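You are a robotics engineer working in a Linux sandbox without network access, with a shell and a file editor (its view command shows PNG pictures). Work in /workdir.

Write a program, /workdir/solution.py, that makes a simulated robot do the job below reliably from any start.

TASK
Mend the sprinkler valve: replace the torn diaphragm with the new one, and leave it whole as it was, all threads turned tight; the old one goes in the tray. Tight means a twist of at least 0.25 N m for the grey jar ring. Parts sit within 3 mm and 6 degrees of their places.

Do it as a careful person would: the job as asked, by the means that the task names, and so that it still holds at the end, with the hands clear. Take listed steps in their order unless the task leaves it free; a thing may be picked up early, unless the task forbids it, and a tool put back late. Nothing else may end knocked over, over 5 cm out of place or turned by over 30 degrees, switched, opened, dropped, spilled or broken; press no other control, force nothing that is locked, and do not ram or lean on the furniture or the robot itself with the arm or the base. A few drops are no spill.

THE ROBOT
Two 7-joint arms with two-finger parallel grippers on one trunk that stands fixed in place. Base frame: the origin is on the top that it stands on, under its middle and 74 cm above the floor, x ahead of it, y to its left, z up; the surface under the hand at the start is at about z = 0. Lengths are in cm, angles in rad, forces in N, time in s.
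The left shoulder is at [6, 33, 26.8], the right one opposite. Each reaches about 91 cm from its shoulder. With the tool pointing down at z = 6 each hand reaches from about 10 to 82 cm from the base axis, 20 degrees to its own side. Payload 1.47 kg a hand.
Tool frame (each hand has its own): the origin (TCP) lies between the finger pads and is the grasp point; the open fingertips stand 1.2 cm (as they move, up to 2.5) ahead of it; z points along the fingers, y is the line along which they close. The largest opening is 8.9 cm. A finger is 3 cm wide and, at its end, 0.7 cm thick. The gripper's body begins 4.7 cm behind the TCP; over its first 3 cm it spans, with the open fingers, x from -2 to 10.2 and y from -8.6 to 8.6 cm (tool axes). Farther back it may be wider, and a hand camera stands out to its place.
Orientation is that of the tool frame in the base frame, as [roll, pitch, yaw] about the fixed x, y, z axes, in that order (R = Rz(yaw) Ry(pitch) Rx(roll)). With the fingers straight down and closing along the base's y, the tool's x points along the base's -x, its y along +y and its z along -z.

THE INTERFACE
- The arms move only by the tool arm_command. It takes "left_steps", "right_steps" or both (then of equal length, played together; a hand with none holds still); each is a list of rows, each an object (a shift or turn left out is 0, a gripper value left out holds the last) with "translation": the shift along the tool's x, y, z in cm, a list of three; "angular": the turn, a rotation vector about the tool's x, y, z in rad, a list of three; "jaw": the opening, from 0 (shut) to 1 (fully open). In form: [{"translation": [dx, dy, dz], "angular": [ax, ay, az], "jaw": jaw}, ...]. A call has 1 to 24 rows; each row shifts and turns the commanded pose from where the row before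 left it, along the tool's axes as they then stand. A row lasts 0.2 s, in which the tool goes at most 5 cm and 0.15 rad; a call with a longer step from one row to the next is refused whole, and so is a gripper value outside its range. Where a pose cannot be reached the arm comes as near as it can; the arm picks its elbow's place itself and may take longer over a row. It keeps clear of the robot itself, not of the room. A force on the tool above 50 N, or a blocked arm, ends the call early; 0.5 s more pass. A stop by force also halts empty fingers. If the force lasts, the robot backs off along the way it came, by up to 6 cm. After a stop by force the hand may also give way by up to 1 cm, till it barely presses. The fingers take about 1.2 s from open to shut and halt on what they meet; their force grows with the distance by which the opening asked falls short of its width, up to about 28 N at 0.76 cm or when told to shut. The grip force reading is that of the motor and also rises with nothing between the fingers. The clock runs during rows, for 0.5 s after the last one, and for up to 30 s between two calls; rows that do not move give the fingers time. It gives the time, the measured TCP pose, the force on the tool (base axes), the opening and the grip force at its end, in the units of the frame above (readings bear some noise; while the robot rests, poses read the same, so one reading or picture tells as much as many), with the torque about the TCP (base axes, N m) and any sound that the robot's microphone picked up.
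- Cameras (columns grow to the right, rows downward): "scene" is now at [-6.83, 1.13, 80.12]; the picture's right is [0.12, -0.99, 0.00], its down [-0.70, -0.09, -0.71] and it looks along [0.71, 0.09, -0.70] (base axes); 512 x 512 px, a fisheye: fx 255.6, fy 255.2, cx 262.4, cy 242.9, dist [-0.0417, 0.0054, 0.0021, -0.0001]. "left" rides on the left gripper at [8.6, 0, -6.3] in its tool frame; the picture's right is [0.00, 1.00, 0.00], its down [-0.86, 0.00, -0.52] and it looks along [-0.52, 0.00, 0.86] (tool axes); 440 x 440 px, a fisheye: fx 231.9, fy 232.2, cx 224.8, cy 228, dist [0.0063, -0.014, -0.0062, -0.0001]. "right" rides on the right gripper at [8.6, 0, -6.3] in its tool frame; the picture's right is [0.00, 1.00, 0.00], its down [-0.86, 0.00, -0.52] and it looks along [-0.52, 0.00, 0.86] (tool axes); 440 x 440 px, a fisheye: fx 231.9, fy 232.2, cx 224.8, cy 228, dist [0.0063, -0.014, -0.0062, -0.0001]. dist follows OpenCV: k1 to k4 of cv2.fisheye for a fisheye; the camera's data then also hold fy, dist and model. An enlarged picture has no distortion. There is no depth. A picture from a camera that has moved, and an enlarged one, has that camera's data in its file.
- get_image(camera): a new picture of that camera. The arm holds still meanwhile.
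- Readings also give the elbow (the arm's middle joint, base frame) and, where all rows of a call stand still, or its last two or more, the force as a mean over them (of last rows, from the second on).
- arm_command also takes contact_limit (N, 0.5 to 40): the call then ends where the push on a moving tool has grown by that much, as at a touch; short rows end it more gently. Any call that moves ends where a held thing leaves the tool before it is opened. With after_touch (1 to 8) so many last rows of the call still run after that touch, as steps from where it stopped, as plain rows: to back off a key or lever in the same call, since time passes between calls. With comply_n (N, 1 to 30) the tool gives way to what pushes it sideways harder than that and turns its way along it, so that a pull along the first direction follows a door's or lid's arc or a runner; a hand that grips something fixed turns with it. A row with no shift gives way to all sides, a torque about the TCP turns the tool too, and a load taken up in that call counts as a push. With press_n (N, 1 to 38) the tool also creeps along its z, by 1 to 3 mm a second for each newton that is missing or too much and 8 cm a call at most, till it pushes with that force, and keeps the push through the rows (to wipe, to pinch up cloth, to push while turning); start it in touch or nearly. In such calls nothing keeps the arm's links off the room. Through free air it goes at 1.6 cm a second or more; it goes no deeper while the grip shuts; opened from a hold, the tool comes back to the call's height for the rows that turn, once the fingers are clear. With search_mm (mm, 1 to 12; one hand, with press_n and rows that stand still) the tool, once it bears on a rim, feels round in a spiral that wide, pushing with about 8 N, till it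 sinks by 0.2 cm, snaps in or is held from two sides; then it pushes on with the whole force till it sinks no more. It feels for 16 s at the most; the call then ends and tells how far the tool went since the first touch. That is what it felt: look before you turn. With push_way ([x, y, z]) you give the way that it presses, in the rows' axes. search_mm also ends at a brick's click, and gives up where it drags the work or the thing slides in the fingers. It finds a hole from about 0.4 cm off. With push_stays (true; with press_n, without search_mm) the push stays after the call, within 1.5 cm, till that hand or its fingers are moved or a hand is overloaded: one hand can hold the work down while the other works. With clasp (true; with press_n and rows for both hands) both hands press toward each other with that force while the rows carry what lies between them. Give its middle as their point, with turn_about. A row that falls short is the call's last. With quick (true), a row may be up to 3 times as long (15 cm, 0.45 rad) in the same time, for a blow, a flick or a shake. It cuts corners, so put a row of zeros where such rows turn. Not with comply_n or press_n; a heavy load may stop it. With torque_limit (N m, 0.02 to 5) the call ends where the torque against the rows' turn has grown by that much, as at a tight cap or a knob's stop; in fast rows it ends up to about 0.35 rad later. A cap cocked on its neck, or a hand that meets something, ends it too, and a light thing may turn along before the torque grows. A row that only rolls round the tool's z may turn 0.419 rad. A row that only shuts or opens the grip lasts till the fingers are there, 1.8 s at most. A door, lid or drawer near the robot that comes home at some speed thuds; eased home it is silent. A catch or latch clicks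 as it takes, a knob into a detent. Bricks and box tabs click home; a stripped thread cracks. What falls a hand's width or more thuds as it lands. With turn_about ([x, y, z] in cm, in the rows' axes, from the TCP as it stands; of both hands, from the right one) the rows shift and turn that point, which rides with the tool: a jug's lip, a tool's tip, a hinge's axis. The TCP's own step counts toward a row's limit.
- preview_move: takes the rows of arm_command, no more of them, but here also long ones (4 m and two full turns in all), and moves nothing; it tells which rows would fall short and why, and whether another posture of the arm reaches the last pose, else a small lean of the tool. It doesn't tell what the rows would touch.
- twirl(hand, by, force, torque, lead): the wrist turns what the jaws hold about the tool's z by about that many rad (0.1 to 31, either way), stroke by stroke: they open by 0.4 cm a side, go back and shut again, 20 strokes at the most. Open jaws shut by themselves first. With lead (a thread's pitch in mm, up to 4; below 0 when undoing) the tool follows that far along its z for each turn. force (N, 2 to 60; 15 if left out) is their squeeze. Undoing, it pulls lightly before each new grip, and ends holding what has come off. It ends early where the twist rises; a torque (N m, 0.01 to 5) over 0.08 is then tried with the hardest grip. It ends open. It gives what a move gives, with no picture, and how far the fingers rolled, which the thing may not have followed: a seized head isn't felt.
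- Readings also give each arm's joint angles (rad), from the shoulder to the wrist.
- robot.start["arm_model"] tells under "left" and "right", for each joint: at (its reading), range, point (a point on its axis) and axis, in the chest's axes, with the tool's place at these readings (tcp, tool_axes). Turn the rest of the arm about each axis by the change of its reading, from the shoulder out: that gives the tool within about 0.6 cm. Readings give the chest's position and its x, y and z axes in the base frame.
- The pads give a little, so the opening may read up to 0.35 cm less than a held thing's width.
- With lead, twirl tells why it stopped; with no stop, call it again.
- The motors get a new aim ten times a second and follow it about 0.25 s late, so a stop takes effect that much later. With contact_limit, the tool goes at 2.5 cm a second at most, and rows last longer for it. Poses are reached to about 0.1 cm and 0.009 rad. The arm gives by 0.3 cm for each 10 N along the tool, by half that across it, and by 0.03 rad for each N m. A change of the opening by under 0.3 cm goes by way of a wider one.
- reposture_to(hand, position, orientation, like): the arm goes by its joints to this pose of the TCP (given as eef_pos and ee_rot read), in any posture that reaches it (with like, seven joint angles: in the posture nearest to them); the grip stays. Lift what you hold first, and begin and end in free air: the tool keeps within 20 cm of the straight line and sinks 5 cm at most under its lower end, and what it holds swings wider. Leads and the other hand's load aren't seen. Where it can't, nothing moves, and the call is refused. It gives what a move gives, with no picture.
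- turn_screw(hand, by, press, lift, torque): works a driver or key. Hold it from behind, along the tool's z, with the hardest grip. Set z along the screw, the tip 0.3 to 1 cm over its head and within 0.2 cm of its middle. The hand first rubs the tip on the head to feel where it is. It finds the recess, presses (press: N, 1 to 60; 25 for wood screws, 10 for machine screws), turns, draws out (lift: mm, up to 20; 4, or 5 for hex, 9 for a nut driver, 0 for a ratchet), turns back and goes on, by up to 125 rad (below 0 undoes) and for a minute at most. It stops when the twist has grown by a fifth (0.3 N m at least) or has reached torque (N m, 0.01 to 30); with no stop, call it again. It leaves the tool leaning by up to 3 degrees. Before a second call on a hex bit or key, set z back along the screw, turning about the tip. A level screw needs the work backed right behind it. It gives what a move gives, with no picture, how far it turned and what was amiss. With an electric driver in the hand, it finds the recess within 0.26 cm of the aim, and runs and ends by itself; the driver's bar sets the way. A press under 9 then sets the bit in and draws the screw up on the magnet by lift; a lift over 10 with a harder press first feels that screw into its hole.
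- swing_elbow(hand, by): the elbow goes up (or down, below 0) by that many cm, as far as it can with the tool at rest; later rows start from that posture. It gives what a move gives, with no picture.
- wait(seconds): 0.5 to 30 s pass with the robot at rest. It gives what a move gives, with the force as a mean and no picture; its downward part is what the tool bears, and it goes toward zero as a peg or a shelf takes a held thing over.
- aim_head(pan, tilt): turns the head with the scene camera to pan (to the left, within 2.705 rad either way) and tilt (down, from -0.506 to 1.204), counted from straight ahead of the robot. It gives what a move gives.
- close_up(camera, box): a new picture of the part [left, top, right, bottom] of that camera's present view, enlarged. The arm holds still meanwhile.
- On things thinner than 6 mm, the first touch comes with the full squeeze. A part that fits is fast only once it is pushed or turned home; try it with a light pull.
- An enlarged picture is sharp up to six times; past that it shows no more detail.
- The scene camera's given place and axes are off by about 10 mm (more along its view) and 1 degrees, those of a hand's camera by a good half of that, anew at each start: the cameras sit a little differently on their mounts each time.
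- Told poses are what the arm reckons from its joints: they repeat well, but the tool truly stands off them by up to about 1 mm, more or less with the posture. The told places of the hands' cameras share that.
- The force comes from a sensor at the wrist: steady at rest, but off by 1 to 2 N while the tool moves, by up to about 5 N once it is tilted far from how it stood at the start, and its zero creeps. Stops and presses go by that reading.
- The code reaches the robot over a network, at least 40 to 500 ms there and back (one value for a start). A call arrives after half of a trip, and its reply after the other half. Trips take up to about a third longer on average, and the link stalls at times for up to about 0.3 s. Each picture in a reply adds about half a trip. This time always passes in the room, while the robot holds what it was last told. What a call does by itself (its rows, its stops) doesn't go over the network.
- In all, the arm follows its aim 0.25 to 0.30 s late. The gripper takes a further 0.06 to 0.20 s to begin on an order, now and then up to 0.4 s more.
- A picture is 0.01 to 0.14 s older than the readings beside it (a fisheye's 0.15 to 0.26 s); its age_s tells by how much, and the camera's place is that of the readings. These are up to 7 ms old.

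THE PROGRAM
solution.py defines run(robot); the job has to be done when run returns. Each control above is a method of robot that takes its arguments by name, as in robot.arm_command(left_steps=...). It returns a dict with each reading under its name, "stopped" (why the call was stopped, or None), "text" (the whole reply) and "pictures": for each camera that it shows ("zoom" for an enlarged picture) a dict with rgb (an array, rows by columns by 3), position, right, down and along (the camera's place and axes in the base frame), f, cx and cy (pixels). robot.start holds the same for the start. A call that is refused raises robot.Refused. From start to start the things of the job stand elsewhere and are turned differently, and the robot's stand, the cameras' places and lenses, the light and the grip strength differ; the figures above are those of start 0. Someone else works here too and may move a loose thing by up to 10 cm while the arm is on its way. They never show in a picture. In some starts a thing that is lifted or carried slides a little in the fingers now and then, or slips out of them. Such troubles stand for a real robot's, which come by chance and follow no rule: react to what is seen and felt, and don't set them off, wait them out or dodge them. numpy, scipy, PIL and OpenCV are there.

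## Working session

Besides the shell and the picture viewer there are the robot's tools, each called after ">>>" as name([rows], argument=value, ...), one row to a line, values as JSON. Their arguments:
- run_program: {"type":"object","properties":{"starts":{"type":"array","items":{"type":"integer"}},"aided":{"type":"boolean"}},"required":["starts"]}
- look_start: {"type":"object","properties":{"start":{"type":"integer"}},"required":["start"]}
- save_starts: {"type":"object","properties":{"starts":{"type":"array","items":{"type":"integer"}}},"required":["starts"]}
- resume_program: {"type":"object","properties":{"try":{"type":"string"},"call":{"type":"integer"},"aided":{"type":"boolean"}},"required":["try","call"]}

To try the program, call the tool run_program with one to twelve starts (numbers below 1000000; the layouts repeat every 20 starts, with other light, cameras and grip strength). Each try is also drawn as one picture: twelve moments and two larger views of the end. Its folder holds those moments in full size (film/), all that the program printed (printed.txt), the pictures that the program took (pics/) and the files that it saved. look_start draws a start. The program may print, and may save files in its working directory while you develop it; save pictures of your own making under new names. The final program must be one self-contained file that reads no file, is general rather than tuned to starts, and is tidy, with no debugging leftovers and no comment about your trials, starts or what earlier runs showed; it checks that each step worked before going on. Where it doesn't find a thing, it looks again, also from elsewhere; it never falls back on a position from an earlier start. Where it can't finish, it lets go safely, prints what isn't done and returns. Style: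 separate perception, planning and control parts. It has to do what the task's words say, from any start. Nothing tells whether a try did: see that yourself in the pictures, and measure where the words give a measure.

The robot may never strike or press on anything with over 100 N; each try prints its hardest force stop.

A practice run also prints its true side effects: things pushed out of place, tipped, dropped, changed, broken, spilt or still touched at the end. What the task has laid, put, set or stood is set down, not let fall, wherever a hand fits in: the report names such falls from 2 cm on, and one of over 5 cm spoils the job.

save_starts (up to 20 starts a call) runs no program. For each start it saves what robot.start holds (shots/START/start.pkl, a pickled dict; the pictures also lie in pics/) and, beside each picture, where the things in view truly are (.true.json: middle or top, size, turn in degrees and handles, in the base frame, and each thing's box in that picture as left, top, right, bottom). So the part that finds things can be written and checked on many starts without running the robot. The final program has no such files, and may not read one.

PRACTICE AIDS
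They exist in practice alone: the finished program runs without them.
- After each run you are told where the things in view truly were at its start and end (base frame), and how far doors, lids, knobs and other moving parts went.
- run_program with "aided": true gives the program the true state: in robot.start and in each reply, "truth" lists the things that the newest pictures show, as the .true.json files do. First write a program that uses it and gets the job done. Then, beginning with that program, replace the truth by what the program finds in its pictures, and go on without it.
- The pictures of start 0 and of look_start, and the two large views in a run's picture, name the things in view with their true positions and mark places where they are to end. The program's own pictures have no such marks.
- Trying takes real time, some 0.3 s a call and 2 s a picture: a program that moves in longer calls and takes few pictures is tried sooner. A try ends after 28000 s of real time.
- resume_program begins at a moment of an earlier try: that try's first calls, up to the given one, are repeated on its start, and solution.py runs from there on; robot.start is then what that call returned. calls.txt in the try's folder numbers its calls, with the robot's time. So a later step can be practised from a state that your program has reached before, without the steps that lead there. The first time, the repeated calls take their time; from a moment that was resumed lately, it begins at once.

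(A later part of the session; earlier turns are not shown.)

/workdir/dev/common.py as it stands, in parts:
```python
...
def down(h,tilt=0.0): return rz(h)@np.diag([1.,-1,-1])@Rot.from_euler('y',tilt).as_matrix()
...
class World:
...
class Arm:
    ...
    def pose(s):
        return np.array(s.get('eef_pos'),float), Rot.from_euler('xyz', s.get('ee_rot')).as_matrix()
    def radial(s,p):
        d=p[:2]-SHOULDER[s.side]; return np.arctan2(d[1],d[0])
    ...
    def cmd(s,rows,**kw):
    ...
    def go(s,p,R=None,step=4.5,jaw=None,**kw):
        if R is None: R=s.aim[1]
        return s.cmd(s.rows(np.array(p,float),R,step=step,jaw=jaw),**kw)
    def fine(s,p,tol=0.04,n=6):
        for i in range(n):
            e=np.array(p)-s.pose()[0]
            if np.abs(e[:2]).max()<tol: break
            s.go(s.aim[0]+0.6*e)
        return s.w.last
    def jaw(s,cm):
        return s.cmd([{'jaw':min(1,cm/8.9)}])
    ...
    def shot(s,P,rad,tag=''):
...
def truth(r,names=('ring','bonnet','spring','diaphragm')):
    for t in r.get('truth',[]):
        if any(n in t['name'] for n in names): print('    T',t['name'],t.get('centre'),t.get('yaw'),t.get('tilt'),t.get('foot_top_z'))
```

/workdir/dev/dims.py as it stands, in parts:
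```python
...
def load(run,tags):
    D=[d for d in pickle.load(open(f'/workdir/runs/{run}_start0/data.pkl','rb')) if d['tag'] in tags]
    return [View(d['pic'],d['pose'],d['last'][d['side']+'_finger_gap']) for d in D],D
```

```bash
cd /workdir; cat dev/vis.py; cat dev/dims.py; cat dev/cal5.py; cat dev/mont.py
```

```text
import numpy as np, cv2
from scipy.spatial.transform import Rotation as Rot
def rotvec(v): return cv2.Rodrigues(np.asarray(v,float))[0]
class Lathe:
    def __init__(s,profile,edges,walls):
        s.profile=np.array(profile,float); s.edges=np.array(edges,float); s.walls=np.array(walls,float).reshape(-1,3)
        s.cell=0.02; s.z0=s.profile[:,1].min(); s.R=s.profile[:,0].max(); s.H=s.profile[:,1].max()
        g=np.zeros((int((s.H-s.z0)/s.cell)+12,int(s.R/s.cell)+16),np.uint8)
        pts=np.round((s.profile-[0,s.z0])/s.cell+[5,5]).astype(np.int32); pts[s.profile[:,0]==0,0]=0
        cv2.fillPoly(g,[pts],1); s.solid=cv2.erode(g,np.ones((5,5),np.uint8))
    def inside(s,X):
        r=np.hypot(X[...,0],X[...,1])
        i=np.clip((X[...,2]-s.z0)/s.cell+5.5,0,s.solid.shape[0]-1).astype(int); j=np.minimum(r/s.cell+5.5,s.solid.shape[1]-1).astype(int)
        return s.solid[i,j]>0
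    def contour(s,eye,step=0.2):
        P,T,ids=[],[],[]
        for k,(r,z) in enumerate(s.edges[:,:2]):
            a=np.linspace(0,2*np.pi,max(24,int(2*np.pi*r/step)),endpoint=False)
            P.append(np.c_[r*np.cos(a),r*np.sin(a),0*a+z]); T.append(np.c_[-np.sin(a),np.cos(a),0*a]); ids+= [k]*len(a)
        d=np.hypot(eye[0],eye[1]); b=np.arctan2(eye[1],eye[0])
        for k,(r,z0,z1) in enumerate(s.walls):
            if d<r*1.3: continue
            z=np.arange(z0+step/2,z1,step)
            for a in (b+np.arccos(r/d),b-np.arccos(r/d)):
                P.append(np.c_[0*z+r*np.cos(a),0*z+r*np.sin(a),z]); T.append(np.c_[0*z,0*z,0*z+1]); ids+=[len(s.edges)+k]*len(z)
        return np.vstack(P),np.vstack(T),np.array(ids)
class View:
    def __init__(s,pic,tool=None,gap=None):
        s.pic=pic; s.rgb=pic['rgb']; s.p=np.array(pic['position'],float); s.R=np.c_[pic['right'],pic['down'],pic['along']]
        s.tool=tool; s.gap=gap
        f=np.log(s.rgb.astype(np.float32)+14); f=cv2.GaussianBlur(f,(0,0),1.1)
        m=f.mean(2,keepdims=True); f=m+2.5*(f-m)
        s.gx=cv2.Sobel(f,cv2.CV_32F,1,0,scale=1/8); s.gy=cv2.Sobel(f,cv2.CV_32F,0,1,scale=1/8)
    def cam(s,m): return s.p+s.R@m[:3], s.R@rotvec(m[3:6])
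    def project(s,P,m):
        p,R=s.cam(m); d=(P-p)@R; k=s.pic
        return np.c_[k['cx']+k['f']*d[:,0]/d[:,2],k['cy']+k['f']*d[:,1]/d[:,2]]-OFF
    def strength(s,uv,n,offs):
        q=(uv[:,None]+offs[None,:,None]*n[:,None]).astype(np.float32)
        gx=cv2.remap(s.gx,q[...,0],q[...,1],cv2.INTER_LINEAR); gy=cv2.remap(s.gy,q[...,0],q[...,1],cv2.INTER_LINEAR)
        nx,ny=n[:,0,None,None],n[:,1,None,None]
        return np.maximum(0,np.linalg.norm(gx*nx+gy*ny,axis=2)-np.linalg.norm(gy*nx-gx*ny,axis=2))
OFF=0.0
def tip(gap): return np.interp(gap,[0,2.5,5.8,7.5,8.9],[2.45,2.4,2.0,1.65,1.2])
def visible(view,m,W,items):
    eye=view.cam(m)[0]; d=eye-W; d/=np.linalg.norm(d,axis=1,keepdims=True)
    X=W[:,None]+d[:,None]*np.r_[np.arange(0.06,1,0.08),np.arange(1,8,0.15)][None,:,None]
    hid=np.zeros(len(W),bool)
    for part,p,R in items: hid|=part.inside((X-p)@R).any(1)
    if view.tool is not None:
        t=(X-view.tool[0])@view.tool[1]; y=np.abs(t[...,1])-view.gap/2; back=tip(view.gap)-t[...,2]
        hid|=((np.abs(t[...,0])<1.56)&(y>-0.06)&(y<np.where(back>1,1.6,0.85))&(back>-0.1)).any(1)
    return ~hid
def samples(view,m,items,k):
    part,p,R=items[k]; P,T,ids=part.contour((view.cam(m)[0]-p)@R)
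    W=P@R.T+p; uv=view.project(W,m); ok=visible(view,m,W,items)&(uv>4).all(1)&(uv<np.array(view.rgb.shape[1::-1])-5).all(1)
    t=view.project(W+0.01*T@R.T,m)-uv; t/=np.linalg.norm(t,axis=1,keepdims=True)
    return P[ok],uv[ok],np.c_[-t[:,1],t[:,0]][ok],ids[ok]
def match(view,uv,n,rng):
    offs=np.arange(-np.ceil(rng*1.5)-1,np.ceil(rng*1.5)+1.1,0.5); S=view.strength(uv,n,offs)
    pk=(S[:,1:-1]>=S[:,:-2])&(S[:,1:-1]>S[:,2:]); val=pk*S[:,1:-1]/(S[:,1:-1]+0.04)*np.exp(-0.5*(offs[1:-1]/rng)**2)
    j=val.argmax(1)+1; i=np.arange(len(uv)); a,b,c=S[i,j-1],S[i,j],S[i,j+1]
    d=offs[j]+0.5*np.clip(0.5*(a-c)/np.minimum(a-2*b+c,-1e-9),-.5,.5)
    return d,np.where(val[i,j-1]>0,b/(b+0.04),0)
def draw(view,m,items,scale=1):
    im=cv2.resize(view.rgb,None,fx=scale,fy=scale,interpolation=cv2.INTER_CUBIC)
    for k in range(len(items)):
        for u,v in samples(view,m,items,k)[1]: cv2.circle(im,(int(((u+.5)*scale-.5)*16),int(((v+.5)*scale-.5)*16)),16,(255,0,255),-1,cv2.LINE_AA,4)
    return im
def sheet(ims,cols,path):
    from PIL import Image
    ims=list(ims)+[ims[0]*0]*(-len(ims)%cols)
    Image.fromarray(np.vstack([np.hstack(ims[i:i+cols]) for i in range(0,len(ims),cols)])).save(path)
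def shift_search(view,uv,n,rng,step=2):
    """best image shift of a contour"""
    if not hasattr(view,'maps'):
        view.maps=[]
        for a in np.arange(8)*np.pi/8:
            c,s=np.float32(np.cos(a)),np.float32(np.sin(a))
            e=np.maximum(0,np.linalg.norm(view.gx*c+view.gy*s,axis=2)-np.linalg.norm(view.gy*c-view.gx*s,axis=2))
            view.maps.append(np.pad(cv2.dilate(e/(e+0.04),np.ones((3,3),np.uint8)),200))
    b=np.round(np.arctan2(n[:,1],n[:,0])/(np.pi/8)).astype(int)%8; acc=0
    for (u,v),k in zip(np.round(uv).astype(int)+200,b): acc=acc+view.maps[k][v-rng:v+rng+1:step,u-rng:u+rng+1:step]
    j,i=np.unravel_index(acc.argmax(),acc.shape)
    return np.array([i,j])*step-rng, acc.max()/len(uv)
def relocate(part,P,ids,ed,wl):
    """points of a contour moved to new dimensions"""
    P=P.copy(); r=np.hypot(P[:,0],P[:,1]); ne=len(ed); e=ids<ne
    nr=np.r_[ed[:,0],wl][ids]; P[:,:2]*=(nr/r)[:,None]; P[e,2]=ed[ids[e],1]
    return P
import sys; sys.path.insert(0,'/workdir/dev')
from vis import *
import pickle
from scipy.optimize import least_squares
np.set_printoptions(suppress=True,linewidth=200)
I=np.eye(3)
def build(prof,E,W):
    prof=np.array(prof,float)
    return Lathe(prof,prof[E],[(prof[a,0],z0,z1) for a,z0,z1 in W])
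def fitdims(views,poss,prof,E,W,m,fix=(),free_m=False,rngs=(6,5,4,3,3,2,2,2),own=False,others=None,prior=0.3):
    prof=np.array(prof,float); poss=np.array(poss,float); m=m.copy(); p0=prof[E].copy()
    for rng in rngs:
        st=build(prof,E,W); obs=[]
        for v,V in zip(views,poss):
            P,uv,n,ids=samples(v,m,[(st,V,I)]+(others or []),0); d,w=match(v,uv,n,rng); obs.append((v,P,ids,uv+d[:,None]*n,n,w))
        ne=len(E); nv=len(views) if own else 1
        def un(x):
            pr=prof.copy(); pr[E]=x[6:6+2*ne].reshape(ne,2); return (x[:6] if free_m else m),pr,poss+np.c_[x[6+2*ne:].reshape(nv,2),np.zeros(nv)]
        def f(x):
            mm,pr,ps=un(x); ed=pr[E]; wl=np.array([pr[a,0] for a,_,_ in W])
            return np.concatenate([w*((v.project(relocate(st,P,ids,ed,wl)+V,mm)-q)*n).sum(1) for (v,P,ids,q,n,w),V in zip(obs,ps)]+[[1e3*(pr[i,j]-prof[i,j]) for i,j in fix],prior*(ed-p0).ravel()])
        o=least_squares(f,np.r_[m,prof[E].ravel(),np.zeros(2*nv)],loss='cauchy',f_scale=rng/4)
        m,new,poss=un(o.x)
        for i in E:
            for j in (i-1,i+1):
                if 0<=j<len(prof) and j not in E:
                    for c in (0,1):
                        if prof[j,c]==prof[i,c]: new[j,c]=new[i,c]
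        prof=new
    st=build(prof,E,W)
    print('m',np.round(m,4),'pos',np.round(poss if own else poss[0],3).tolist(),'res',round(np.median(np.abs(o.fun)),3))
    ids=np.concatenate([o_[2] for o_ in obs]); w=np.concatenate([o_[5] for o_ in obs]); res=o.fun[:len(w)]/np.maximum(w,1e-6)
    for k,i in enumerate(E):
        s=ids==k
        if s.any(): print('  edge',i,np.round(prof[i],3),'n',s.sum(),'w',round(w[s].mean(),2),'inl',round(np.mean((np.abs(res[s])<1)&(w[s]>.3)),2))
    return st,m,poss,obs
def load(run,tags):
    D=[d for d in pickle.load(open(f'/workdir/runs/{run}_start0/data.pkl','rb')) if d['tag'] in tags]
    return [View(d['pic'],d['pose'],d['last'][d['side']+'_finger_gap']) for d in D],D
from dims import *
m=np.array([-0.6984,0.1257,1.1074,-0.0034,-0.0029,0.002]); O=np.array([0.095,0.044,-0.04])
views,D=load('009',('spring table',)); views=views[:2]
class Coil:
    def __init__(s,r,wire,a,za,z0,z1,hand=1):
        t=np.linspace(0,6,150); an=hand*2*np.pi*t; s.wire=wire
        s.C=np.c_[r*np.cos(an),r*np.sin(an),np.interp(t,[0,a,6-a,6],[z0,z0+za,z1-za,z1])]; s.T=np.gradient(s.C,axis=0); s.T/=np.linalg.norm(s.T,axis=1,keepdims=True)
    def inside(s,X): return np.zeros(X.shape[:-1],bool)
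    def contour(s,eye):
        N=np.cross(s.T,eye-s.C); N/=np.linalg.norm(N,axis=1,keepdims=True)
        P=np.vstack([s.C+s.wire*N,s.C-s.wire*N]); d=eye-P; d/=np.linalg.norm(d,axis=1,keepdims=True)
        rel=s.C[None]-P[:,None]; al=(rel*d[:,None]).sum(2); hid=((al>0.25)&((rel**2).sum(2)-al**2<(s.wire*1.5)**2)).any(1)
        return P[~hid],np.vstack([s.T,s.T])[~hid],np.zeros((~hid).sum(),int)
from scipy.optimize import minimize
def one(v,x,c,blur=0):
    P,uv,n,_=samples(v,m,[(c,O+[x[0],x[1],0],rotvec([0,0,x[2]]))],0); S=v.strength(uv,n,np.array([-1.,0,1])*(.5+blur)).mean(1); return np.mean(S/(S+.06))
for hand in (1,-1):
  c=Coil(.77,.075,1,.16,.075,2.125,hand); best=[]
  for ph in np.arange(12)*np.pi/6:
    P,uv,n,_=samples(views[0],m,[(c,O+[26.1,-2.92,0],rotvec([0,0,ph]))],0); s,sc=shift_search(views[0],uv,n,20,1); best.append((round(sc,2),round(ph,2),s))
  print(hand,sorted(best,key=lambda b:-b[0])[:3])
  ph=max(best,key=lambda b:b[0])[1]; x=[]
  for v in views:
    P,uv,n,_=samples(v,m,[(c,O+[26.1,-2.92,0],rotvec([0,0,ph]))],0); s,sc=shift_search(v,uv,n,20,1)
    W=P@rotvec([0,0,ph]).T+O; x+=list(least_squares(lambda y:(v.project(W+[y[0],y[1],0],m)-uv-s).ravel(),[26,-3]).x)
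  x=np.array(x+[ph,.77,.075,1,.16,.075,2.125]); sc=np.array([.02]*4+[.2,.02,.01,.1,.03,.03,.03])
  f=lambda x:-one(views[0],[x[0],x[1],x[4]],Coil(*x[5:],hand))-one(views[1],x[2:5],Coil(*x[5:],hand))
  o=minimize(lambda y:f(x+y*sc),np.zeros(11),method='Nelder-Mead',options=dict(maxfev=700,initial_simplex=np.vstack([np.zeros(11),np.eye(11)]))); x=x+o.x*sc; print(np.round(x,3),o.fun/2)
  if hand==1:
    ims=[draw(v,m,[(Coil(*x[5:],hand),O+[*x[2*i:2*i+2],0],rotvec([0,0,x[4]]))],2)[150:750,300:800] for i,v in enumerate(views)]; sheet(ims,2,'/workdir/pics/a.png')
import sys
from PIL import Image, ImageDraw
out=sys.argv[1]; cols=int(sys.argv[2]); size=int(sys.argv[3]); files=sys.argv[4:]
rows=(len(files)+cols-1)//cols
im=Image.new('RGB',(cols*size,rows*size))
for k,f in enumerate(files):
    rot=f.endswith('@'); f=f.rstrip('@')
    a=Image.open(f).convert('RGB'); s=size/max(a.size); a=a.resize((int(a.size[0]*s),int(a.size[1]*s)),Image.LANCZOS)
    if rot: a=a.rotate(180)
    ImageDraw.Draw(a).text((3,3),'/'.join(f.split('/')[-3:]).replace('/pics',''),fill=(255,255,0))
    im.paste(a,((k%cols)*size,(k//cols)*size))
im.save(out)
```

View /workdir/start0/pics/000_scene.png

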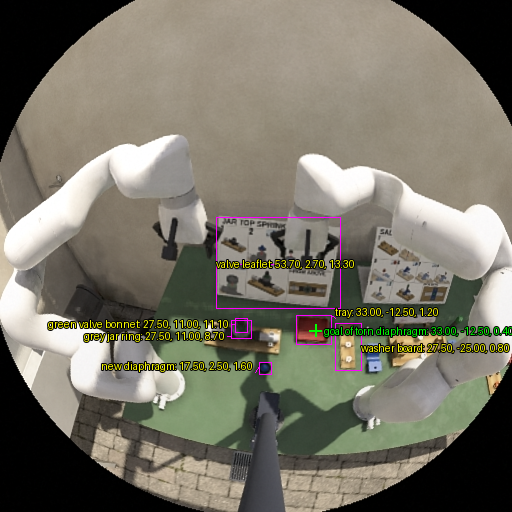

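```bash
cd /workdir; cat solution.py | sed -n '88,200p'; python - <<'E'
import pickle,numpy as np
from PIL import Image
ims=[]
for s in (1,2,4,5,7,8,10,11,15,16):
    D=pickle.load(open(f'runs/013_start{s}/data.pkl','rb'))
    ims.append(D[0]['pic']['rgb'])
    if s==1:
        print(D[0].keys(), {k:v for k,v in D[0]['pic'].items() if k!='rgb'})
        for t in D[0]['truth']: print(t)
Image.fromarray(np.vstack([np.hstack(ims[i:i+3]) for i in (0,3,6)])).save('pics/a.png')
E
```

```text
def truth(r,names=('ring','bonnet','spring','diaphragm')):
    for t in r.get('truth',[]):
        if any(n in t['name'] for n in names): print('    T',t['name'],t.get('centre'),t.get('yaw'),t.get('tilt'),t.get('foot_top_z'))
def run(robot):
    w=World(robot); L=Arm(w,'left');R=Arm(w,'right')
    V=np.array([t for t in robot.start['truth'] if 'jar ring' in t['name']][0]['centre'])*[1,1,0]
    for A,sg in ((L,1),(R,-1)):
        p=A.pose()[0]; A.go([p[0],p[1],max(36,p[2])]); A.go([40,sg*54,36],down(sg*0.55))
    robot.aim_head(pan=0,tilt=1.19); w.last=robot.wait(seconds=0.5)
    r=robot.close_up(camera='scene',box=[142,123,382,363])
    w.data.append(dict(tag='scene',pic=r['pictures']['zoom'],truth=robot.start['truth']+r['truth'],last={k:v for k,v in w.last.items() if k not in('pictures','text')}))
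    h=L.radial(V)
    L.go(V+[0,0,33],down(h))
    for d,z,psi in ((0,25,0),(0,17,-1.9),(0,17,1.9),(5,18,0),(0,15,0)):
        Rr=down(h+psi); L.go(V+[0,0,z]+d*Rr[:,1],Rr); w.last=robot.wait(seconds=0.8); L.shot(V+[0,0,10.5],4.6,'cal')
dict_keys(['tag', 'pic', 'truth', 'last']) {'position': array([-9.77,  0.  , 76.87]), 'right': array([-4.e-04, -1.e+00,  0.e+00]), 'down': array([-9.283e-01,  3.000e-04, -3.718e-01]), 'along': array([ 3.718e-01, -1.000e-04, -9.283e-01]), 'f': 450.1, 'cx': 256.9, 'cy': 255.6, 'age_s': 0.159}
{'name': 'new diaphragm', 'centre': [12.1, -5.1, 1.6], 'size': [4.1, 4.1, 3.2], 'yaw': -21.0, 'tilt': 0, 'foot_top_z': [0.0, 3.2]}
{'name': 'green valve bonnet', 'centre': [32.5, 11.0, 11.1], 'size': [4.8, 4.8, 5.7], 'yaw': -90.0, 'tilt': 0, 'foot_top_z': [8.3, 14.0]}
{'name': 'grey jar ring', 'centre': [32.5, 11.0, 8.7], 'size': [5.9, 5.9, 2.0], 'yaw': -90.0, 'tilt': 0, 'foot_top_z': [7.7, 9.7]}
{'name': 'scrap tray', 'top': [34.1, -15.8, 0.4], 'size': [10.4, 8.4], 'yaw': 171.0}
{'name': 'valve leaflet', 'centre': [51.7, 12.8, 13.3], 'size': [42.0, 19.3, 26.5], 'yaw': -93.0, 'tilt': 0, 'foot_top_z': [0.0, 26.5]}
{'name': 'tray', 'centre': [34.1, -15.8, 1.2], 'size': [11.0, 9.0, 2.4], 'yaw': 171.0, 'tilt': 0, 'foot_top_z': [0.0, 2.4]}
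{'name': 'orange grommet', 'centre': [38.0, -25.0, 1.9], 'size': [2.2, 2.2, 2.1], 'yaw': -90.0, 'tilt': 0, 'foot_top_z': [0.8, 2.9]}
{'name': 'saddle washer', 'centre': [32.5, -25.0, 1.7], 'size': [2.0, 1.9, 0.2], 'yaw': -90.0, 'tilt': 0, 'foot_top_z': [1.6, 1.8]}
{'name': 'washer board', 'centre': [32.5, -25.0, 0.8], 'size': [5.2, 17.0, 1.6], 'yaw': -90.0, 'tilt': 0, 'foot_top_z': [0.0, 1.6]}
{'name': 'saddle washer', 'centre': [27.0, -25.0, 1.7], 'size': [2.0, 1.9, 0.2], 'yaw': -90.0, 'tilt': 0, 'foot_top_z': [1.6, 1.8]}
{'name': 'saddle bolt', 'centre': [38.5, -32.5, 1.5], 'size': [1.3, 1.5, 3.1], 'yaw': -90.0, 'tilt': 0, 'foot_top_z': [0.0, 3.1]}
{'name': 'lower saddle half', 'centre': [27.5, -34.5, 1.0], 'size': [4.8, 10.6, 2.0], 'yaw': -90.0, 'tilt': 0, 'foot_top_z': [0.0, 2.0]}
{'name': 'new diaphragm', 'centre': [12.1, -5.1, 1.6], 'size': [4.1, 4.1, 3.2], 'yaw': -21.0, 'tilt': 0, 'foot_top_z': [0.0, 3.2]}
{'name': 'green valve bonnet', 'centre': [32.5, 11.0, 11.1], 'size': [4.8, 4.8, 5.7], 'yaw': -90.0, 'tilt': 0, 'foot_top_z': [8.3, 14.0]}
{'name': 'grey jar ring', 'centre': [32.5, 11.0, 8.7], 'size': [5.9, 5.9, 2.0], 'yaw': -90.0, 'tilt': 0, 'foot_top_z': [7.7, 9.7]}
{'name': 'scrap tray', 'top': [34.1, -15.8, 0.4], 'size': [10.4, 8.4], 'yaw': 171.0}
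{'name': 'drilled pipe', 'centre': [42.6, -54.0, 2.5], 'size': [20.0, 3.3, 3.3], 'yaw': -90.0, 'tilt': 4, 'foot_top_z': [0.7, 4.2]}
{'name': 'saddle leaflet', 'centre': [60.9, -54.0, 13.3], 'size': [42.0, 19.3, 26.5], 'yaw': -90.0, 'tilt': 0, 'foot_top_z': [0.0, 26.5]}
{'name': 'pipe rest', 'centre': [42.5, -54.0, 1.1], 'size': [15.0, 5.6, 2.1], 'yaw': -90.0, 'tilt': 0, 'foot_top_z': [0.0, 2.1]}
{'name': 'saddle bolt', 'centre': [38.5, -38.0, 1.5], 'size': [1.3, 1.5, 3.1], 'yaw': -90.0, 'tilt': 0, 'foot_top_z': [0.0, 3.1]}
{'name': 'saddle bolt', 'centre': [38.5, -32.5, 1.5], 'size': [1.3, 1.5, 3.1], 'yaw': -90.0, 'tilt': 0, 'foot_top_z': [0.0, 3.1]}
{'name': 'saddle outlet', 'centre': [27.5, -73.0, 2.2], 'size': [4.8, 10.6, 4.4], 'yaw': -90.0, 'tilt': 0, 'foot_top_z': [0.0, 4.4]}
{'name': 'lower saddle half', 'centre': [27.5, -34.5, 1.0], 'size': [4.8, 10.6, 2.0], 'yaw': -90.0, 'tilt': 0, 'foot_top_z': [0.0, 2.0]}
{'name': 'orange grommet', 'centre': [38.0, -25.0, 1.9], 'size': [2.2, 2.2, 2.1], 'yaw': -90.0, 'tilt': 0, 'foot_top_z': [0.8, 2.9]}
```

View /workdir/pics/a.png

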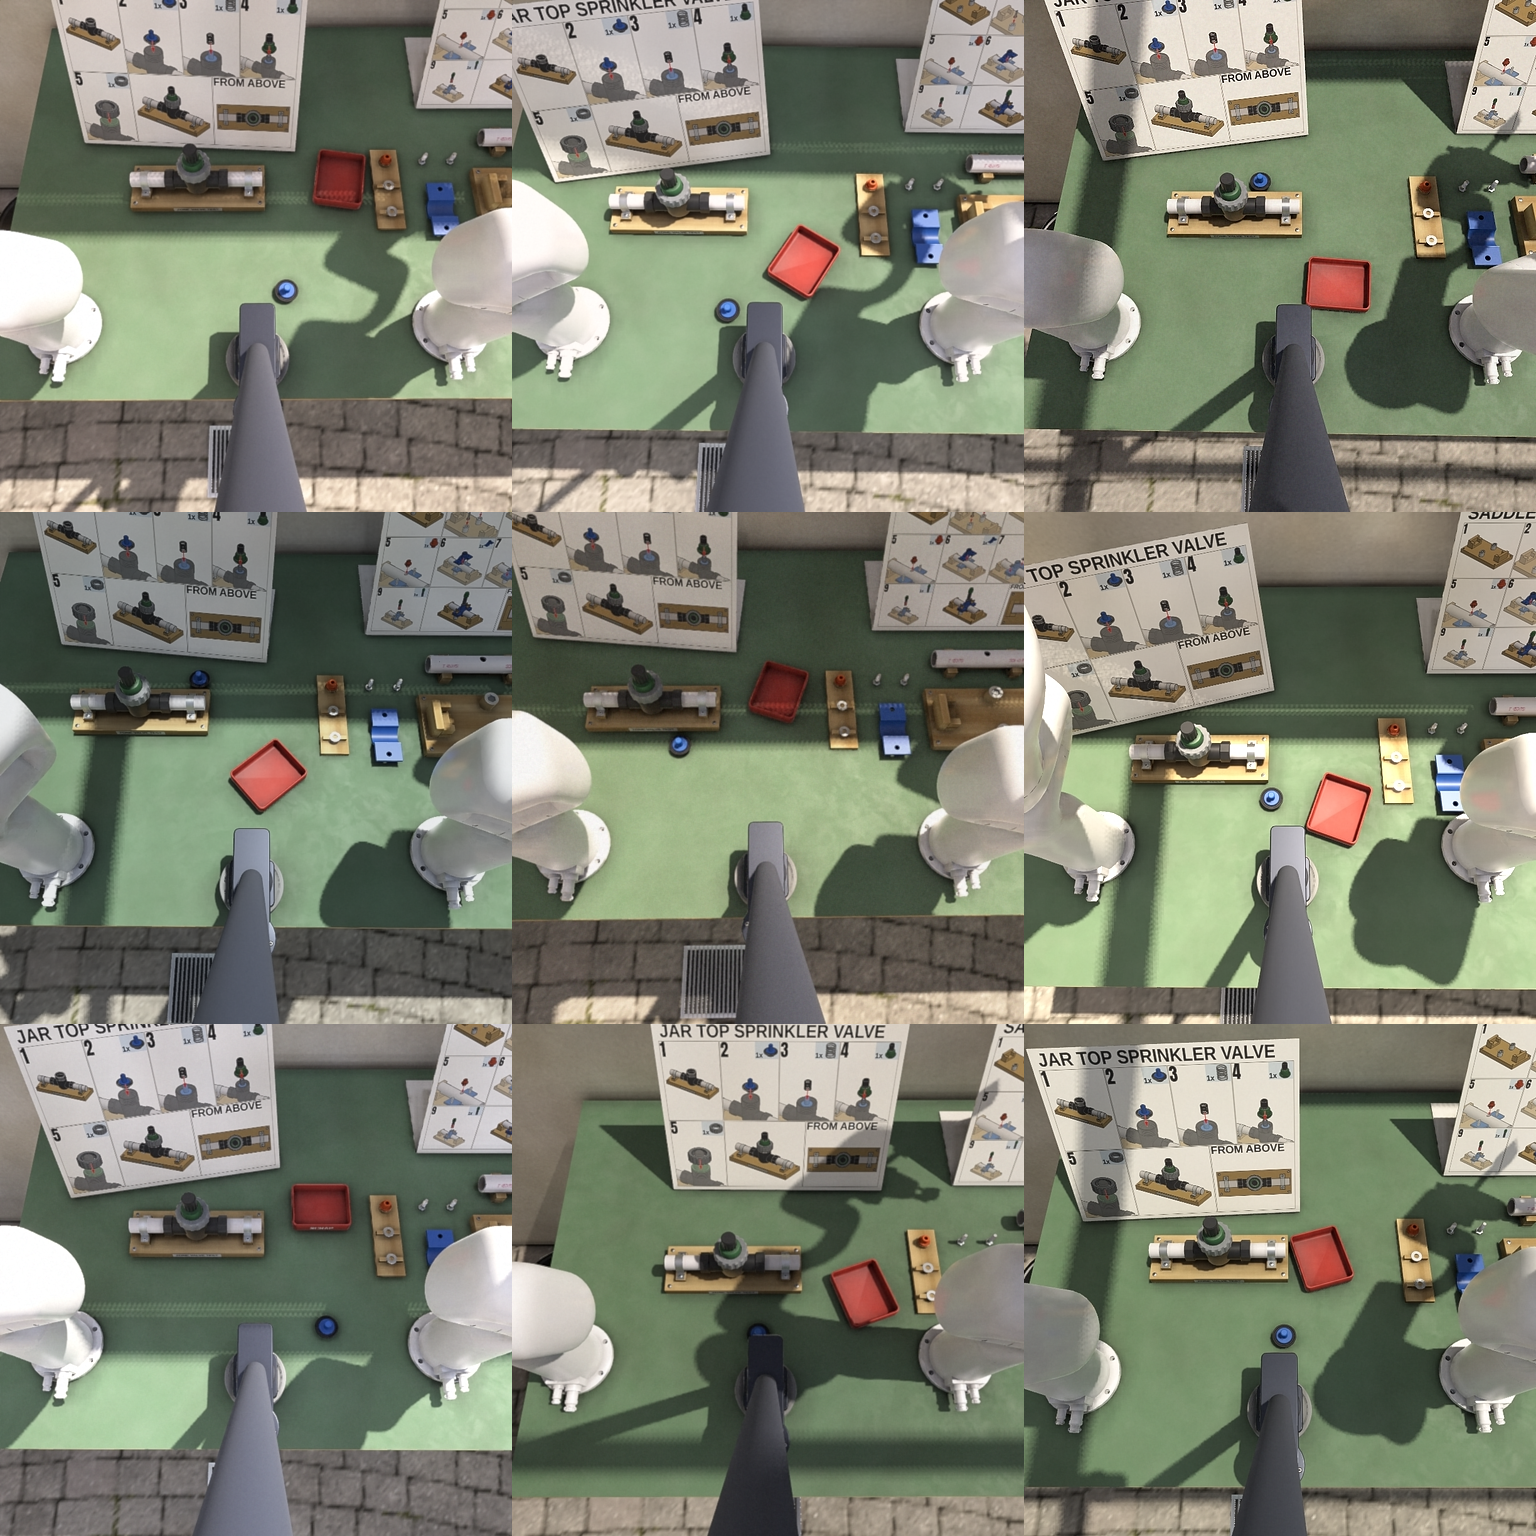

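```bash
cd /workdir; ls runs/011_start0 runs/012_start0; sed -n 210,222p runs/011_start0/calls.txt | cut -c1-200; tail -30 runs/011_start0/printed.txt | cut -c1-220; echo; cat runs/012_start0/printed.txt | cut -c1-200 | head -40
```

```text
runs/011_start0:
calls.txt
data.pkl
film
film.png
pics
printed.txt
solution.py

runs/012_start0:
calls.txt
data.pkl
film
film.png
pics
printed.txt
reach.pkl
solution.py
210 305.4 s arm_command
211 306.3 s arm_command
212 307.2 s arm_command
213 308.0 s arm_command
214 308.9 s arm_command
215 309.8 s arm_command
216 311.9 s arm_command
217 313.2 s arm_command
218 313.3 s close_up
olddown t 223.8 [33.13, -12.52, 4.86] [-3.14, -0.001, -2.192] F [0.2, -0.5, 0.2] T [0.04, 0.0, 0.01] gap 1.2 28.1 stop stopped in row 10 (left hand): the force on t
    T torn diaphragm [33.2, -12.5, 2.0] -169.0 0 [0.4, 3.6]
 t 252.9 [17.44, 2.46, 4.44] [3.141, -0.002, -2.405] F [0.1, -0.3, 0.2] T [0.05, 0.02, 0.0] gap 2.96 0.0 stop 
new t 254.6 [17.44, 2.46, 4.43] [3.141, -0.002, -2.405] F [0.2, -0.2, 0.3] T [0.04, 0.03, 0.01] gap 1.2 28.2 stop 
    T new diaphragm [27.5, 11.2, 11.2] 179.0 1 [9.6, 12.9]
ins 0 0 t 265.6 [27.53, 10.97, 11.53] [-3.141, 0.0, -0.799] F [-0.2, -0.3, 0.6] T [0.07, -0.02, 0.01] gap 1.2 28.1 stop stopped in row 13 (left hand): the force on t
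ins 0.1 0 t 276.3 [27.58, 11.0, 11.55] [-3.141, -0.002, -0.799] F [-0.4, -0.4, 0.5] T [0.06, -0.03, 0.0] gap 1.2 27.3 stop stopped in row 13 (left hand): the force on t
ins 0.2 0 t 280.7 [27.65, 10.98, 12.21] [3.14, 0.0, -0.799] F [-0.4, -0.8, 0.0] T [0.08, 0.02, 0.01] gap 1.2 28.2 stop stopped in row 7 (left hand): the force on th
ins 0.3 0 t 284.8 [27.87, 11.03, 12.42] [-3.141, -0.002, -0.799] F [0.1, -0.4, 0.6] T [0.05, 0.0, 0.0] gap 1.2 27.8 stop stopped in row 7 (left hand): the force on th
ins -0.1 0 t 290.1 [27.49, 10.97, 12.22] [3.141, -0.002, -0.798] F [0.6, -0.9, -0.4] T [0.02, -0.06, 0.0] gap 1.2 28.3 stop stopped in row 8 (left hand): the force on th
ins -0.2 0 t 294.1 [27.26, 11.03, 12.44] [-3.142, -0.002, -0.799] F [-0.1, -0.3, 0.5] T [0.04, -0.02, 0.01] gap 1.2 28.4 stop stopped in row 7 (left hand): the force on th
ins -0.3 0 t 299.1 [27.22, 10.97, 12.43] [-3.142, 0.0, -0.799] F [-0.2, -0.1, 0.6] T [0.03, -0.02, 0.0] gap 1.2 27.5 stop stopped in row 7 (left hand): the force on th
ins 0 0.15 t 303.3 [27.55, 11.11, 12.35] [3.139, -0.002, -0.797] F [-0.2, -1.3, 1.2] T [0.03, -0.06, 0.0] gap 1.2 27.6 stop stopped in row 8 (left hand): the force on th
ins 0 -0.15 t 311.9 [27.51, 10.86, 12.27] [3.141, 0.0, -0.8] F [0.2, 0.3, 0.3] T [0.07, -0.02, 0.0] gap 1.2 27.9 stop stopped in row 8 (left hand): the force on th
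    T new diaphragm [27.4, 10.9, 10.7] 179.0 0 [9.1, 12.3]

left 7 BBB ooo ooo BBo BBB ooo jjj jjj 
left 11 BBB oBB ooo ooo Boo ooo jjj jjj 
left 15 BjB ooo ooo ooo ooo ooo joo jjj 
left 20 ooB ooo ooo ooo ooo ooo ooo jjo 
left 26 ooo ooo ooo ooo ooo ooo ooo ooo 
left 36 ooo ooo ooo ooo ooo ooo ooo ooo 
right 7 jjj jjj ojo BBB oBB ooo BBo BBB 
right 11 jjj jjj ojo ooo oBB ooo ooo BjB 
right 15 jjj ooo ooo ooo ooo ooo ooo jjj 
right 20 ojj ooo ooo ooo ooo ooo ooo ooo 
right 26 ooo ooo ooo ooo ooo ooo ooo ooo 
right 36 ooo ooo ooo ooo ooo ooo ooo ooo 
left hand would fall short: row 2 (row 2: the arm would meet the robot's body; short by 7.0 cm and 0.0 rad; no clear posture reaches the last pose from here)
left hand would fall short: row 2 (row 2: joint 2, 4 at its end (1 is at the shoulder); short by 5.2 cm and 0.0 rad; another posture of the arm reaches the last pose)
```

```bash
cd /workdir; cat dev/common.py > solution.py; cat >> solution.py <<'E'
def b2(r,tag): print(tag,r['time_s'],r['left_eef_pos'],'F',r['left_force'],'T',r['left_wrist_torque'],'gap',r['left_finger_gap'],'stop',(r['stopped'] or '')[:30])
def run(robot):
    w=World(robot); L=Arm(w,'left')
    V=np.array([27.53,10.99,0]); h=L.radial(V); R0=down(h)
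    def place(z,off=(0,0),lim=3,up=2.0):
        L.go(V+[off[0],off[1],z+up],R0); L.fine(V+[off[0],off[1],z+up],n=2)
        r=L.go(L.aim[0]-[0,0,up+0.4],step=0.15,contact_limit=lim); b2(r,f'place {off}'); return r
    def pick(p,z,op,ask):
        p=np.array(p); L.go([*L.aim[0][:2],24]); L.go([p[0],p[1],24],R0,jaw=op/8.9); L.go([p[0],p[1],z+3]); L.go([p[0],p[1],z],step=.5,contact_limit=5); b2(L.jaw(ask),'pick')
        L.go([p[0],p[1],24]); L.go(V+[0,0,24],R0)
    def look(tag):
        r=L.shot(V+[0,0,10],4.5,tag); truth(r)
    place(11.5); L.jaw(3); L.go(V+[0,0,18]); look('dia in')
    pick([26.1,-2.92],3.1,3.5,1.3)
    for off in ((.3,0),(.2,0),(0,.2),(0,0)): place(11.6,off,lim=2,up=2.5)
    L.jaw(3.5); L.go(V+[0,0,18]); look('spring in')
    pick([37.1,0],5.55,4.5,0)
    for off in ((.4,0),(.3,0),(.2,0),(0,.2),(0,0)): place(13.85,off,lim=3,up=3)
    L.jaw(4.5); L.go(V+[0,0,20]); look('bonnet in')
    pick([19.9,-8],2.5,7.5,0); look('ring held')
    for off in ((.4,0),(.3,0),(.2,0),(0,.2),(0,0)): place(10.6,off,lim=3,up=2)
    look('ring on')
E
```

```text
(no output)
```

>>> resume_program(try="011_start0", call=218, aided=true)

```text
start 0: the program ran to its end; ended at 437 s after 81 calls; force stops 1, the hardest at 50 N; side effects: zv ring is still touched; picture: runs/014_start0/film.png
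truly, at the start (base frame, cm): new diaphragm middle [17.5, 2.5, 1.6], turned 87.0 degrees; green valve bonnet middle [27.5, 11.0, 11.1], turned -90.0 degrees; grey jar ring middle [27.5, 11.0, 8.7], turned -90.0 degrees; scrap tray top [33.0, -12.5, 0.4], turned -90.0 degrees; valve leaflet middle [53.7, 2.7, 13.3], turned -91.0 degrees; tray middle [33.0, -12.5, 1.2], turned -90.0 degrees; orange grommet middle [33.0, -25.0, 1.9], turned -90.0 degrees; saddle washer middle [27.5, -25.0, 1.7], turned -90.0 degrees; washer board middle [27.5, -25.0, 0.8], turned -90.0 degrees; saddle washer middle [22.0, -25.0, 1.7], turned -90.0 degrees; saddle bolt middle [33.5, -32.5, 1.5], turned -90.0 degrees
truly, at the end (base frame, cm): new diaphragm middle [27.5, 11.0, 8.7], turned 179.0 degrees; green valve bonnet middle [27.5, 11.0, 11.2], turned 124.0 degrees; grey jar ring middle [27.6, 10.9, 10.2], turned -120.0 degrees; torn diaphragm middle [33.2, -12.5, 2.0], turned -169.0 degrees; scrap tray top [33.0, -12.5, 0.4], turned -90.0 degrees; tray middle [33.0, -12.5, 1.2], turned -90.0 degrees; valve leaflet middle [53.7, 2.7, 13.3], turned -91.0 degrees; drilled pipe middle [37.6, -54.0, 2.5], turned -90.0 degrees; pipe rest middle [37.5, -54.0, 1.1], turned -90.0 degrees; saddle bolt middle [33.5, -38.0, 1.5], turned -90.0 degrees; lower saddle half middle [22.5, -34.5, 1.0], turned -90.0 degrees; washer board middle [27.5, -25.0, 0.8], turned -90.0 degrees; orange grommet middle [33.0, -25.0, 1.9], turned -90.0 degrees; saddle washer middle [22.0, -25.0, 1.7], turned -90.0 degrees; saddle bolt middle [33.5, -32.5, 1.5], turned -90.0 degrees; saddle leaflet middle [55.9, -54.0, 13.3], turned -90.0 degrees
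0.0, 2.9] 127.0 0 [0.0, 5.7]
    T grey jar ring [19.9, -8.0, 1.0] -120.0 0 [0.0, 2.0]
    T torn diaphragm [33.2, -12.5, 2.0] -169.0 0 [0.4, 3.6]
pick 368.7 [37.07, -0.02, 5.55] F [-0.3, -0.2, 0.6] T [0.06, -0.04, 0.0] gap 2.44 stop 
place (0.4, 0) 378.1 [27.98, 10.96, 14.48] F [-0.2, -0.1, 0.5] T [0.0, -0.05, -0.01] gap 2.44 stop stopped in row 18 (left hand):
place (0.3, 0) 383.3 [27.84, 10.98, 14.48] F [-0.6, -0.1, 0.9] T [0.02, -0.04, -0.01] gap 2.44 stop stopped in row 18 (left hand):
place (0.2, 0) 389.3 [27.79, 10.99, 14.48] F [-0.1, -0.3, 0.6] T [0.03, -0.04, 0.0] gap 2.44 stop stopped in row 18 (left hand):
place (0, 0.2) 395.4 [27.53, 11.15, 14.35] F [-0.9, -1.1, 0.3] T [-0.02, -0.03, 0.01] gap 2.4 stop stopped in row 19 (left hand):
place (0, 0) 400.8 [27.54, 11.01, 14.34] F [-0.4, 0.0, 0.7] T [-0.03, -0.05, 0.0] gap 2.4 stop stopped in row 20 (left hand):
    T new diaphragm [27.5, 11.0, 8.7] 179.0 0 [7.1, 10.3]
    T valve spring [26.1, -2.9, 1.1] -161.0 0 [0.0, 2.2]
    T green valve bonnet [27.5, 11.0, 11.2] 124.0 0 [8.3, 14.0]
    T grey jar ring [19.9, -8.0, 1.0] -120.0 0 [0.0, 2.0]
    T torn diaphragm [33.2, -12.5, 2.0] -169.0 0 [0.4, 3.6]
pick 412.9 [19.83, -7.95, 2.51] F [-0.2, -0.2, 0.1] T [0.05, -0.03, 0.0] gap 5.8 stop 
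    T new diaphragm [27.5, 11.0, 8.7] 179.0 0 [7.1, 10.3]
    T valve spring [26.1, -2.9, 1.1] -161.0 0 [0.0, 2.2]
    T green valve bonnet [27.5, 11.0, 11.2] 124.0 0 [8.3, 14.0]
    T grey jar ring [27.6, 11.0, 22.6] -120.0 0 [21.6, 23.6]
    T torn diaphragm [33.2, -12.5, 2.0] -169.0 0 [0.4, 3.6]
place (0.4, 0) 421.3 [27.93, 10.99, 12.0] F [-0.6, -0.3, 0.6] T [0.06, -0.07, 0.01] gap 5.8 stop stopped in row 6 (left hand): 
place (0.3, 0) 425.8 [27.83, 10.97, 11.97] F [-0.2, -0.2, 0.9] T [0.06, -0.01, 0.0] gap 5.8 stop stopped in row 6 (left hand): 
place (0.2, 0) 428.8 [27.7, 11.02, 11.9] F [-0.5, 0.0, 0.5] T [0.03, -0.03, 0.0] gap 5.8 stop stopped in row 7 (left hand): 
place (0, 0.2) 431.9 [27.57, 11.13, 11.69] F [-0.7, -0.4, 0.4] T [0.08, -0.02, 0.0] gap 5.8 stop stopped in row 8 (left hand): 
place (0, 0) 437.0 [27.47, 10.93, 11.66] F [-0.3, -0.1, -0.2] T [0.04, -0.05, 0.0] gap 5.8 stop stopped in row 9 (left hand): 
    T new diaphragm [27.5, 11.0, 8.7] 179.0 0 [7.1, 10.3]
    T valve spring [26.1, -2.9, 1.1] -161.0 0 [0.0, 2.2]
    T green valve bonnet [27.5, 11.0, 11.2] 124.0 0 [8.3, 14.0]
    T grey jar ring [27.6, 10.9, 10.2] -120.0 1 [9.2, 11.3]
    T torn diaphragm [33.2, -12.5, 2.0] -169.0 0 [0.4, 3.6]
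```

```bash
cd /workdir; cut -c1-200 runs/014_start0/printed.txt | head -32; ls runs/014_start0/pics; python dev/mont.py pics/a.png 3 440 runs/014_start0/pics/*.png
```

```text
place (0, 0) 320.9 [27.54, 10.92, 11.52] F [-0.2, -0.1, 0.7] T [0.02, -0.03, 0.0] gap 1.2 stop stopped in row 16 (left hand):
    T new diaphragm [27.5, 11.0, 8.7] 179.0 0 [7.1, 10.3]
    T valve spring [26.1, -2.9, 1.1] -161.0 0 [0.0, 2.2]
    T green valve bonnet [37.1, 0.0, 2.9] 127.0 0 [0.0, 5.7]
    T grey jar ring [19.9, -8.0, 1.0] -120.0 0 [0.0, 2.0]
    T torn diaphragm [33.2, -12.5, 2.0] -169.0 0 [0.4, 3.6]
pick 331.7 [26.24, -2.85, 7.88] F [0.3, -0.4, 0.3] T [0.05, 0.03, 0.0] gap 1.28 stop 
place (0.3, 0) 340.7 [27.85, 10.98, 12.73] F [-0.1, 0.0, 0.4] T [0.01, -0.01, -0.01] gap 1.28 stop stopped in row 12 (left hand):
place (0.2, 0) 346.5 [27.76, 10.91, 12.58] F [-0.2, -0.2, 0.1] T [0.04, -0.02, 0.0] gap 1.28 stop stopped in row 13 (left hand):
place (0, 0.2) 353.7 [27.53, 11.15, 11.28] F [0.1, -0.1, 0.3] T [0.02, 0.01, 0.0] gap 1.28 stop 
place (0, 0) 358.7 [27.53, 10.93, 12.59] F [-0.1, -0.2, 0.2] T [0.04, -0.02, 0.0] gap 1.28 stop stopped in row 13 (left hand):
    T new diaphragm [27.5, 11.0, 8.7] 179.0 0 [7.1, 10.3]
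    T valve spring [26.1, -2.9, 1.1] -161.0 0 [0.0, 2.2]
    T green valve bonnet [37.1, 0.0, 2.9] 127.0 0 [0.0, 5.7]
    T grey jar ring [19.9, -8.0, 1.0] -120.0 0 [0.0, 2.0]
    T torn diaphragm [33.2, -12.5, 2.0] -169.0 0 [0.4, 3.6]
pick 368.7 [37.07, -0.02, 5.55] F [-0.3, -0.2, 0.6] T [0.06, -0.04, 0.0] gap 2.44 stop 
place (0.4, 0) 378.1 [27.98, 10.96, 14.48] F [-0.2, -0.1, 0.5] T [0.0, -0.05, -0.01] gap 2.44 stop stopped in row 18 (left hand):
place (0.3, 0) 383.3 [27.84, 10.98, 14.48] F [-0.6, -0.1, 0.9] T [0.02, -0.04, -0.01] gap 2.44 stop stopped in row 18 (left hand):
place (0.2, 0) 389.3 [27.79, 10.99, 14.48] F [-0.1, -0.3, 0.6] T [0.03, -0.04, 0.0] gap 2.44 stop stopped in row 18 (left hand):
place (0, 0.2) 395.4 [27.53, 11.15, 14.35] F [-0.9, -1.1, 0.3] T [-0.02, -0.03, 0.01] gap 2.4 stop stopped in row 19 (left hand):
place (0, 0) 400.8 [27.54, 11.01, 14.34] F [-0.4, 0.0, 0.7] T [-0.03, -0.05, 0.0] gap 2.4 stop stopped in row 20 (left hand):
    T new diaphragm [27.5, 11.0, 8.7] 179.0 0 [7.1, 10.3]
    T valve spring [26.1, -2.9, 1.1] -161.0 0 [0.0, 2.2]
    T green valve bonnet [27.5, 11.0, 11.2] 124.0 0 [8.3, 14.0]
    T grey jar ring [19.9, -8.0, 1.0] -120.0 0 [0.0, 2.0]
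    T torn diaphragm [33.2, -12.5, 2.0] -169.0 0 [0.4, 3.6]
pick 412.9 [19.83, -7.95, 2.51] F [-0.2, -0.2, 0.1] T [0.05, -0.03, 0.0] gap 5.8 stop 
    T new diaphragm [27.5, 11.0, 8.7] 179.0 0 [7.1, 10.3]
    T valve spring [26.1, -2.9, 1.1] -161.0 0 [0.0, 2.2]
    T green valve bonnet [27.5, 11.0, 11.2] 124.0 0 [8.3, 14.0]
    T grey jar ring [27.6, 11.0, 22.6] -120.0 0 [21.6, 23.6]
259_zoom.json
259_zoom.png
267_zoom.json
267_zoom.png
294_zoom.json
294_zoom.png
319_zoom.json
319_zoom.png
328_zoom.json
328_zoom.png
346_zoom.json
346_zoom.png
```

View /workdir/pics/a.png

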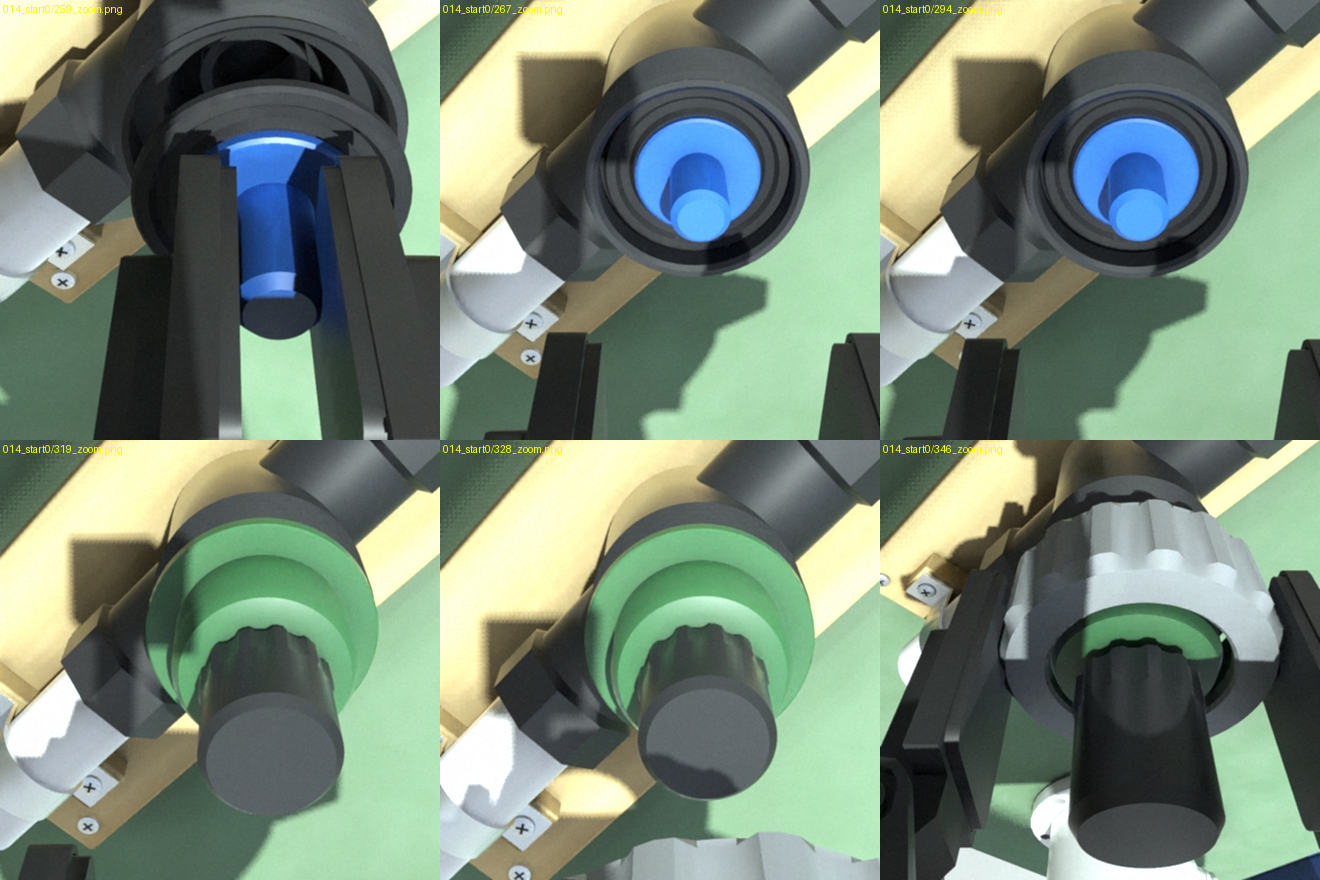

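```bash
cd /workdir; tail -2 runs/014_start0/calls.txt; cat dev/common.py > solution.py; cat >> solution.py <<'E'
def b2(r,tag):
    print(tag,r['time_s'],r['left_eef_pos'],r['left_ee_rot'],'F',r['left_force'],'T',r['left_wrist_torque'],'gap',r['left_finger_gap'],'stop',(r['stopped'] or '')[:150])
    known=('stopped in','time_s','left_','right_','chest','head','left joints','right joints')
    for l in r['text'].split('\n'):
        if not l.startswith(known): print('    >',l[:250])
def run(robot):
    w=World(robot); L=Arm(w,'left')
    V=np.array([27.53,10.99,0]); h=L.radial(V); R0=down(h)
    def look(tag):
        r=L.shot(V+[0,0,10],4.5,tag); truth(r,('ring','bonnet'))
    def over(off,z=12.4):
        L.go([*L.aim[0][:2],z]); L.go(V+[off[0],off[1],z],R0)
    for off in ((0,0),(.2,0),(0,-.2),(.35,0)):
        over(off); r=L.go(L.aim[0]-[0,0,2],step=0.15,contact_limit=12); b2(r,f'hard {off}')
    look('a')
    for off in ((0,0),(.2,0),(0,-.2),(.35,0)):
        over(off); r=L.go(L.aim[0]-[0,0,2],step=0.15,contact_limit=2); b2(r,f'touch {off}')
        r=L.cmd([{}]*10,press_n=8,comply_n=1); L.aim=L.pose(); b2(r,'comply')
    look('b')
    for off in ((0,0),(.2,0),(0,-.2),(.35,0)):
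        over(off); r=L.go(L.aim[0]-[0,0,2],step=0.15,contact_limit=2); b2(r,f'touch {off}')
        r=L.cmd([{}]*2,press_n=8,search_mm=4); L.aim=L.pose(); b2(r,'search')
    look('c')
E
```

```text
298 437.0 s arm_command
299 437.1 s close_up
```

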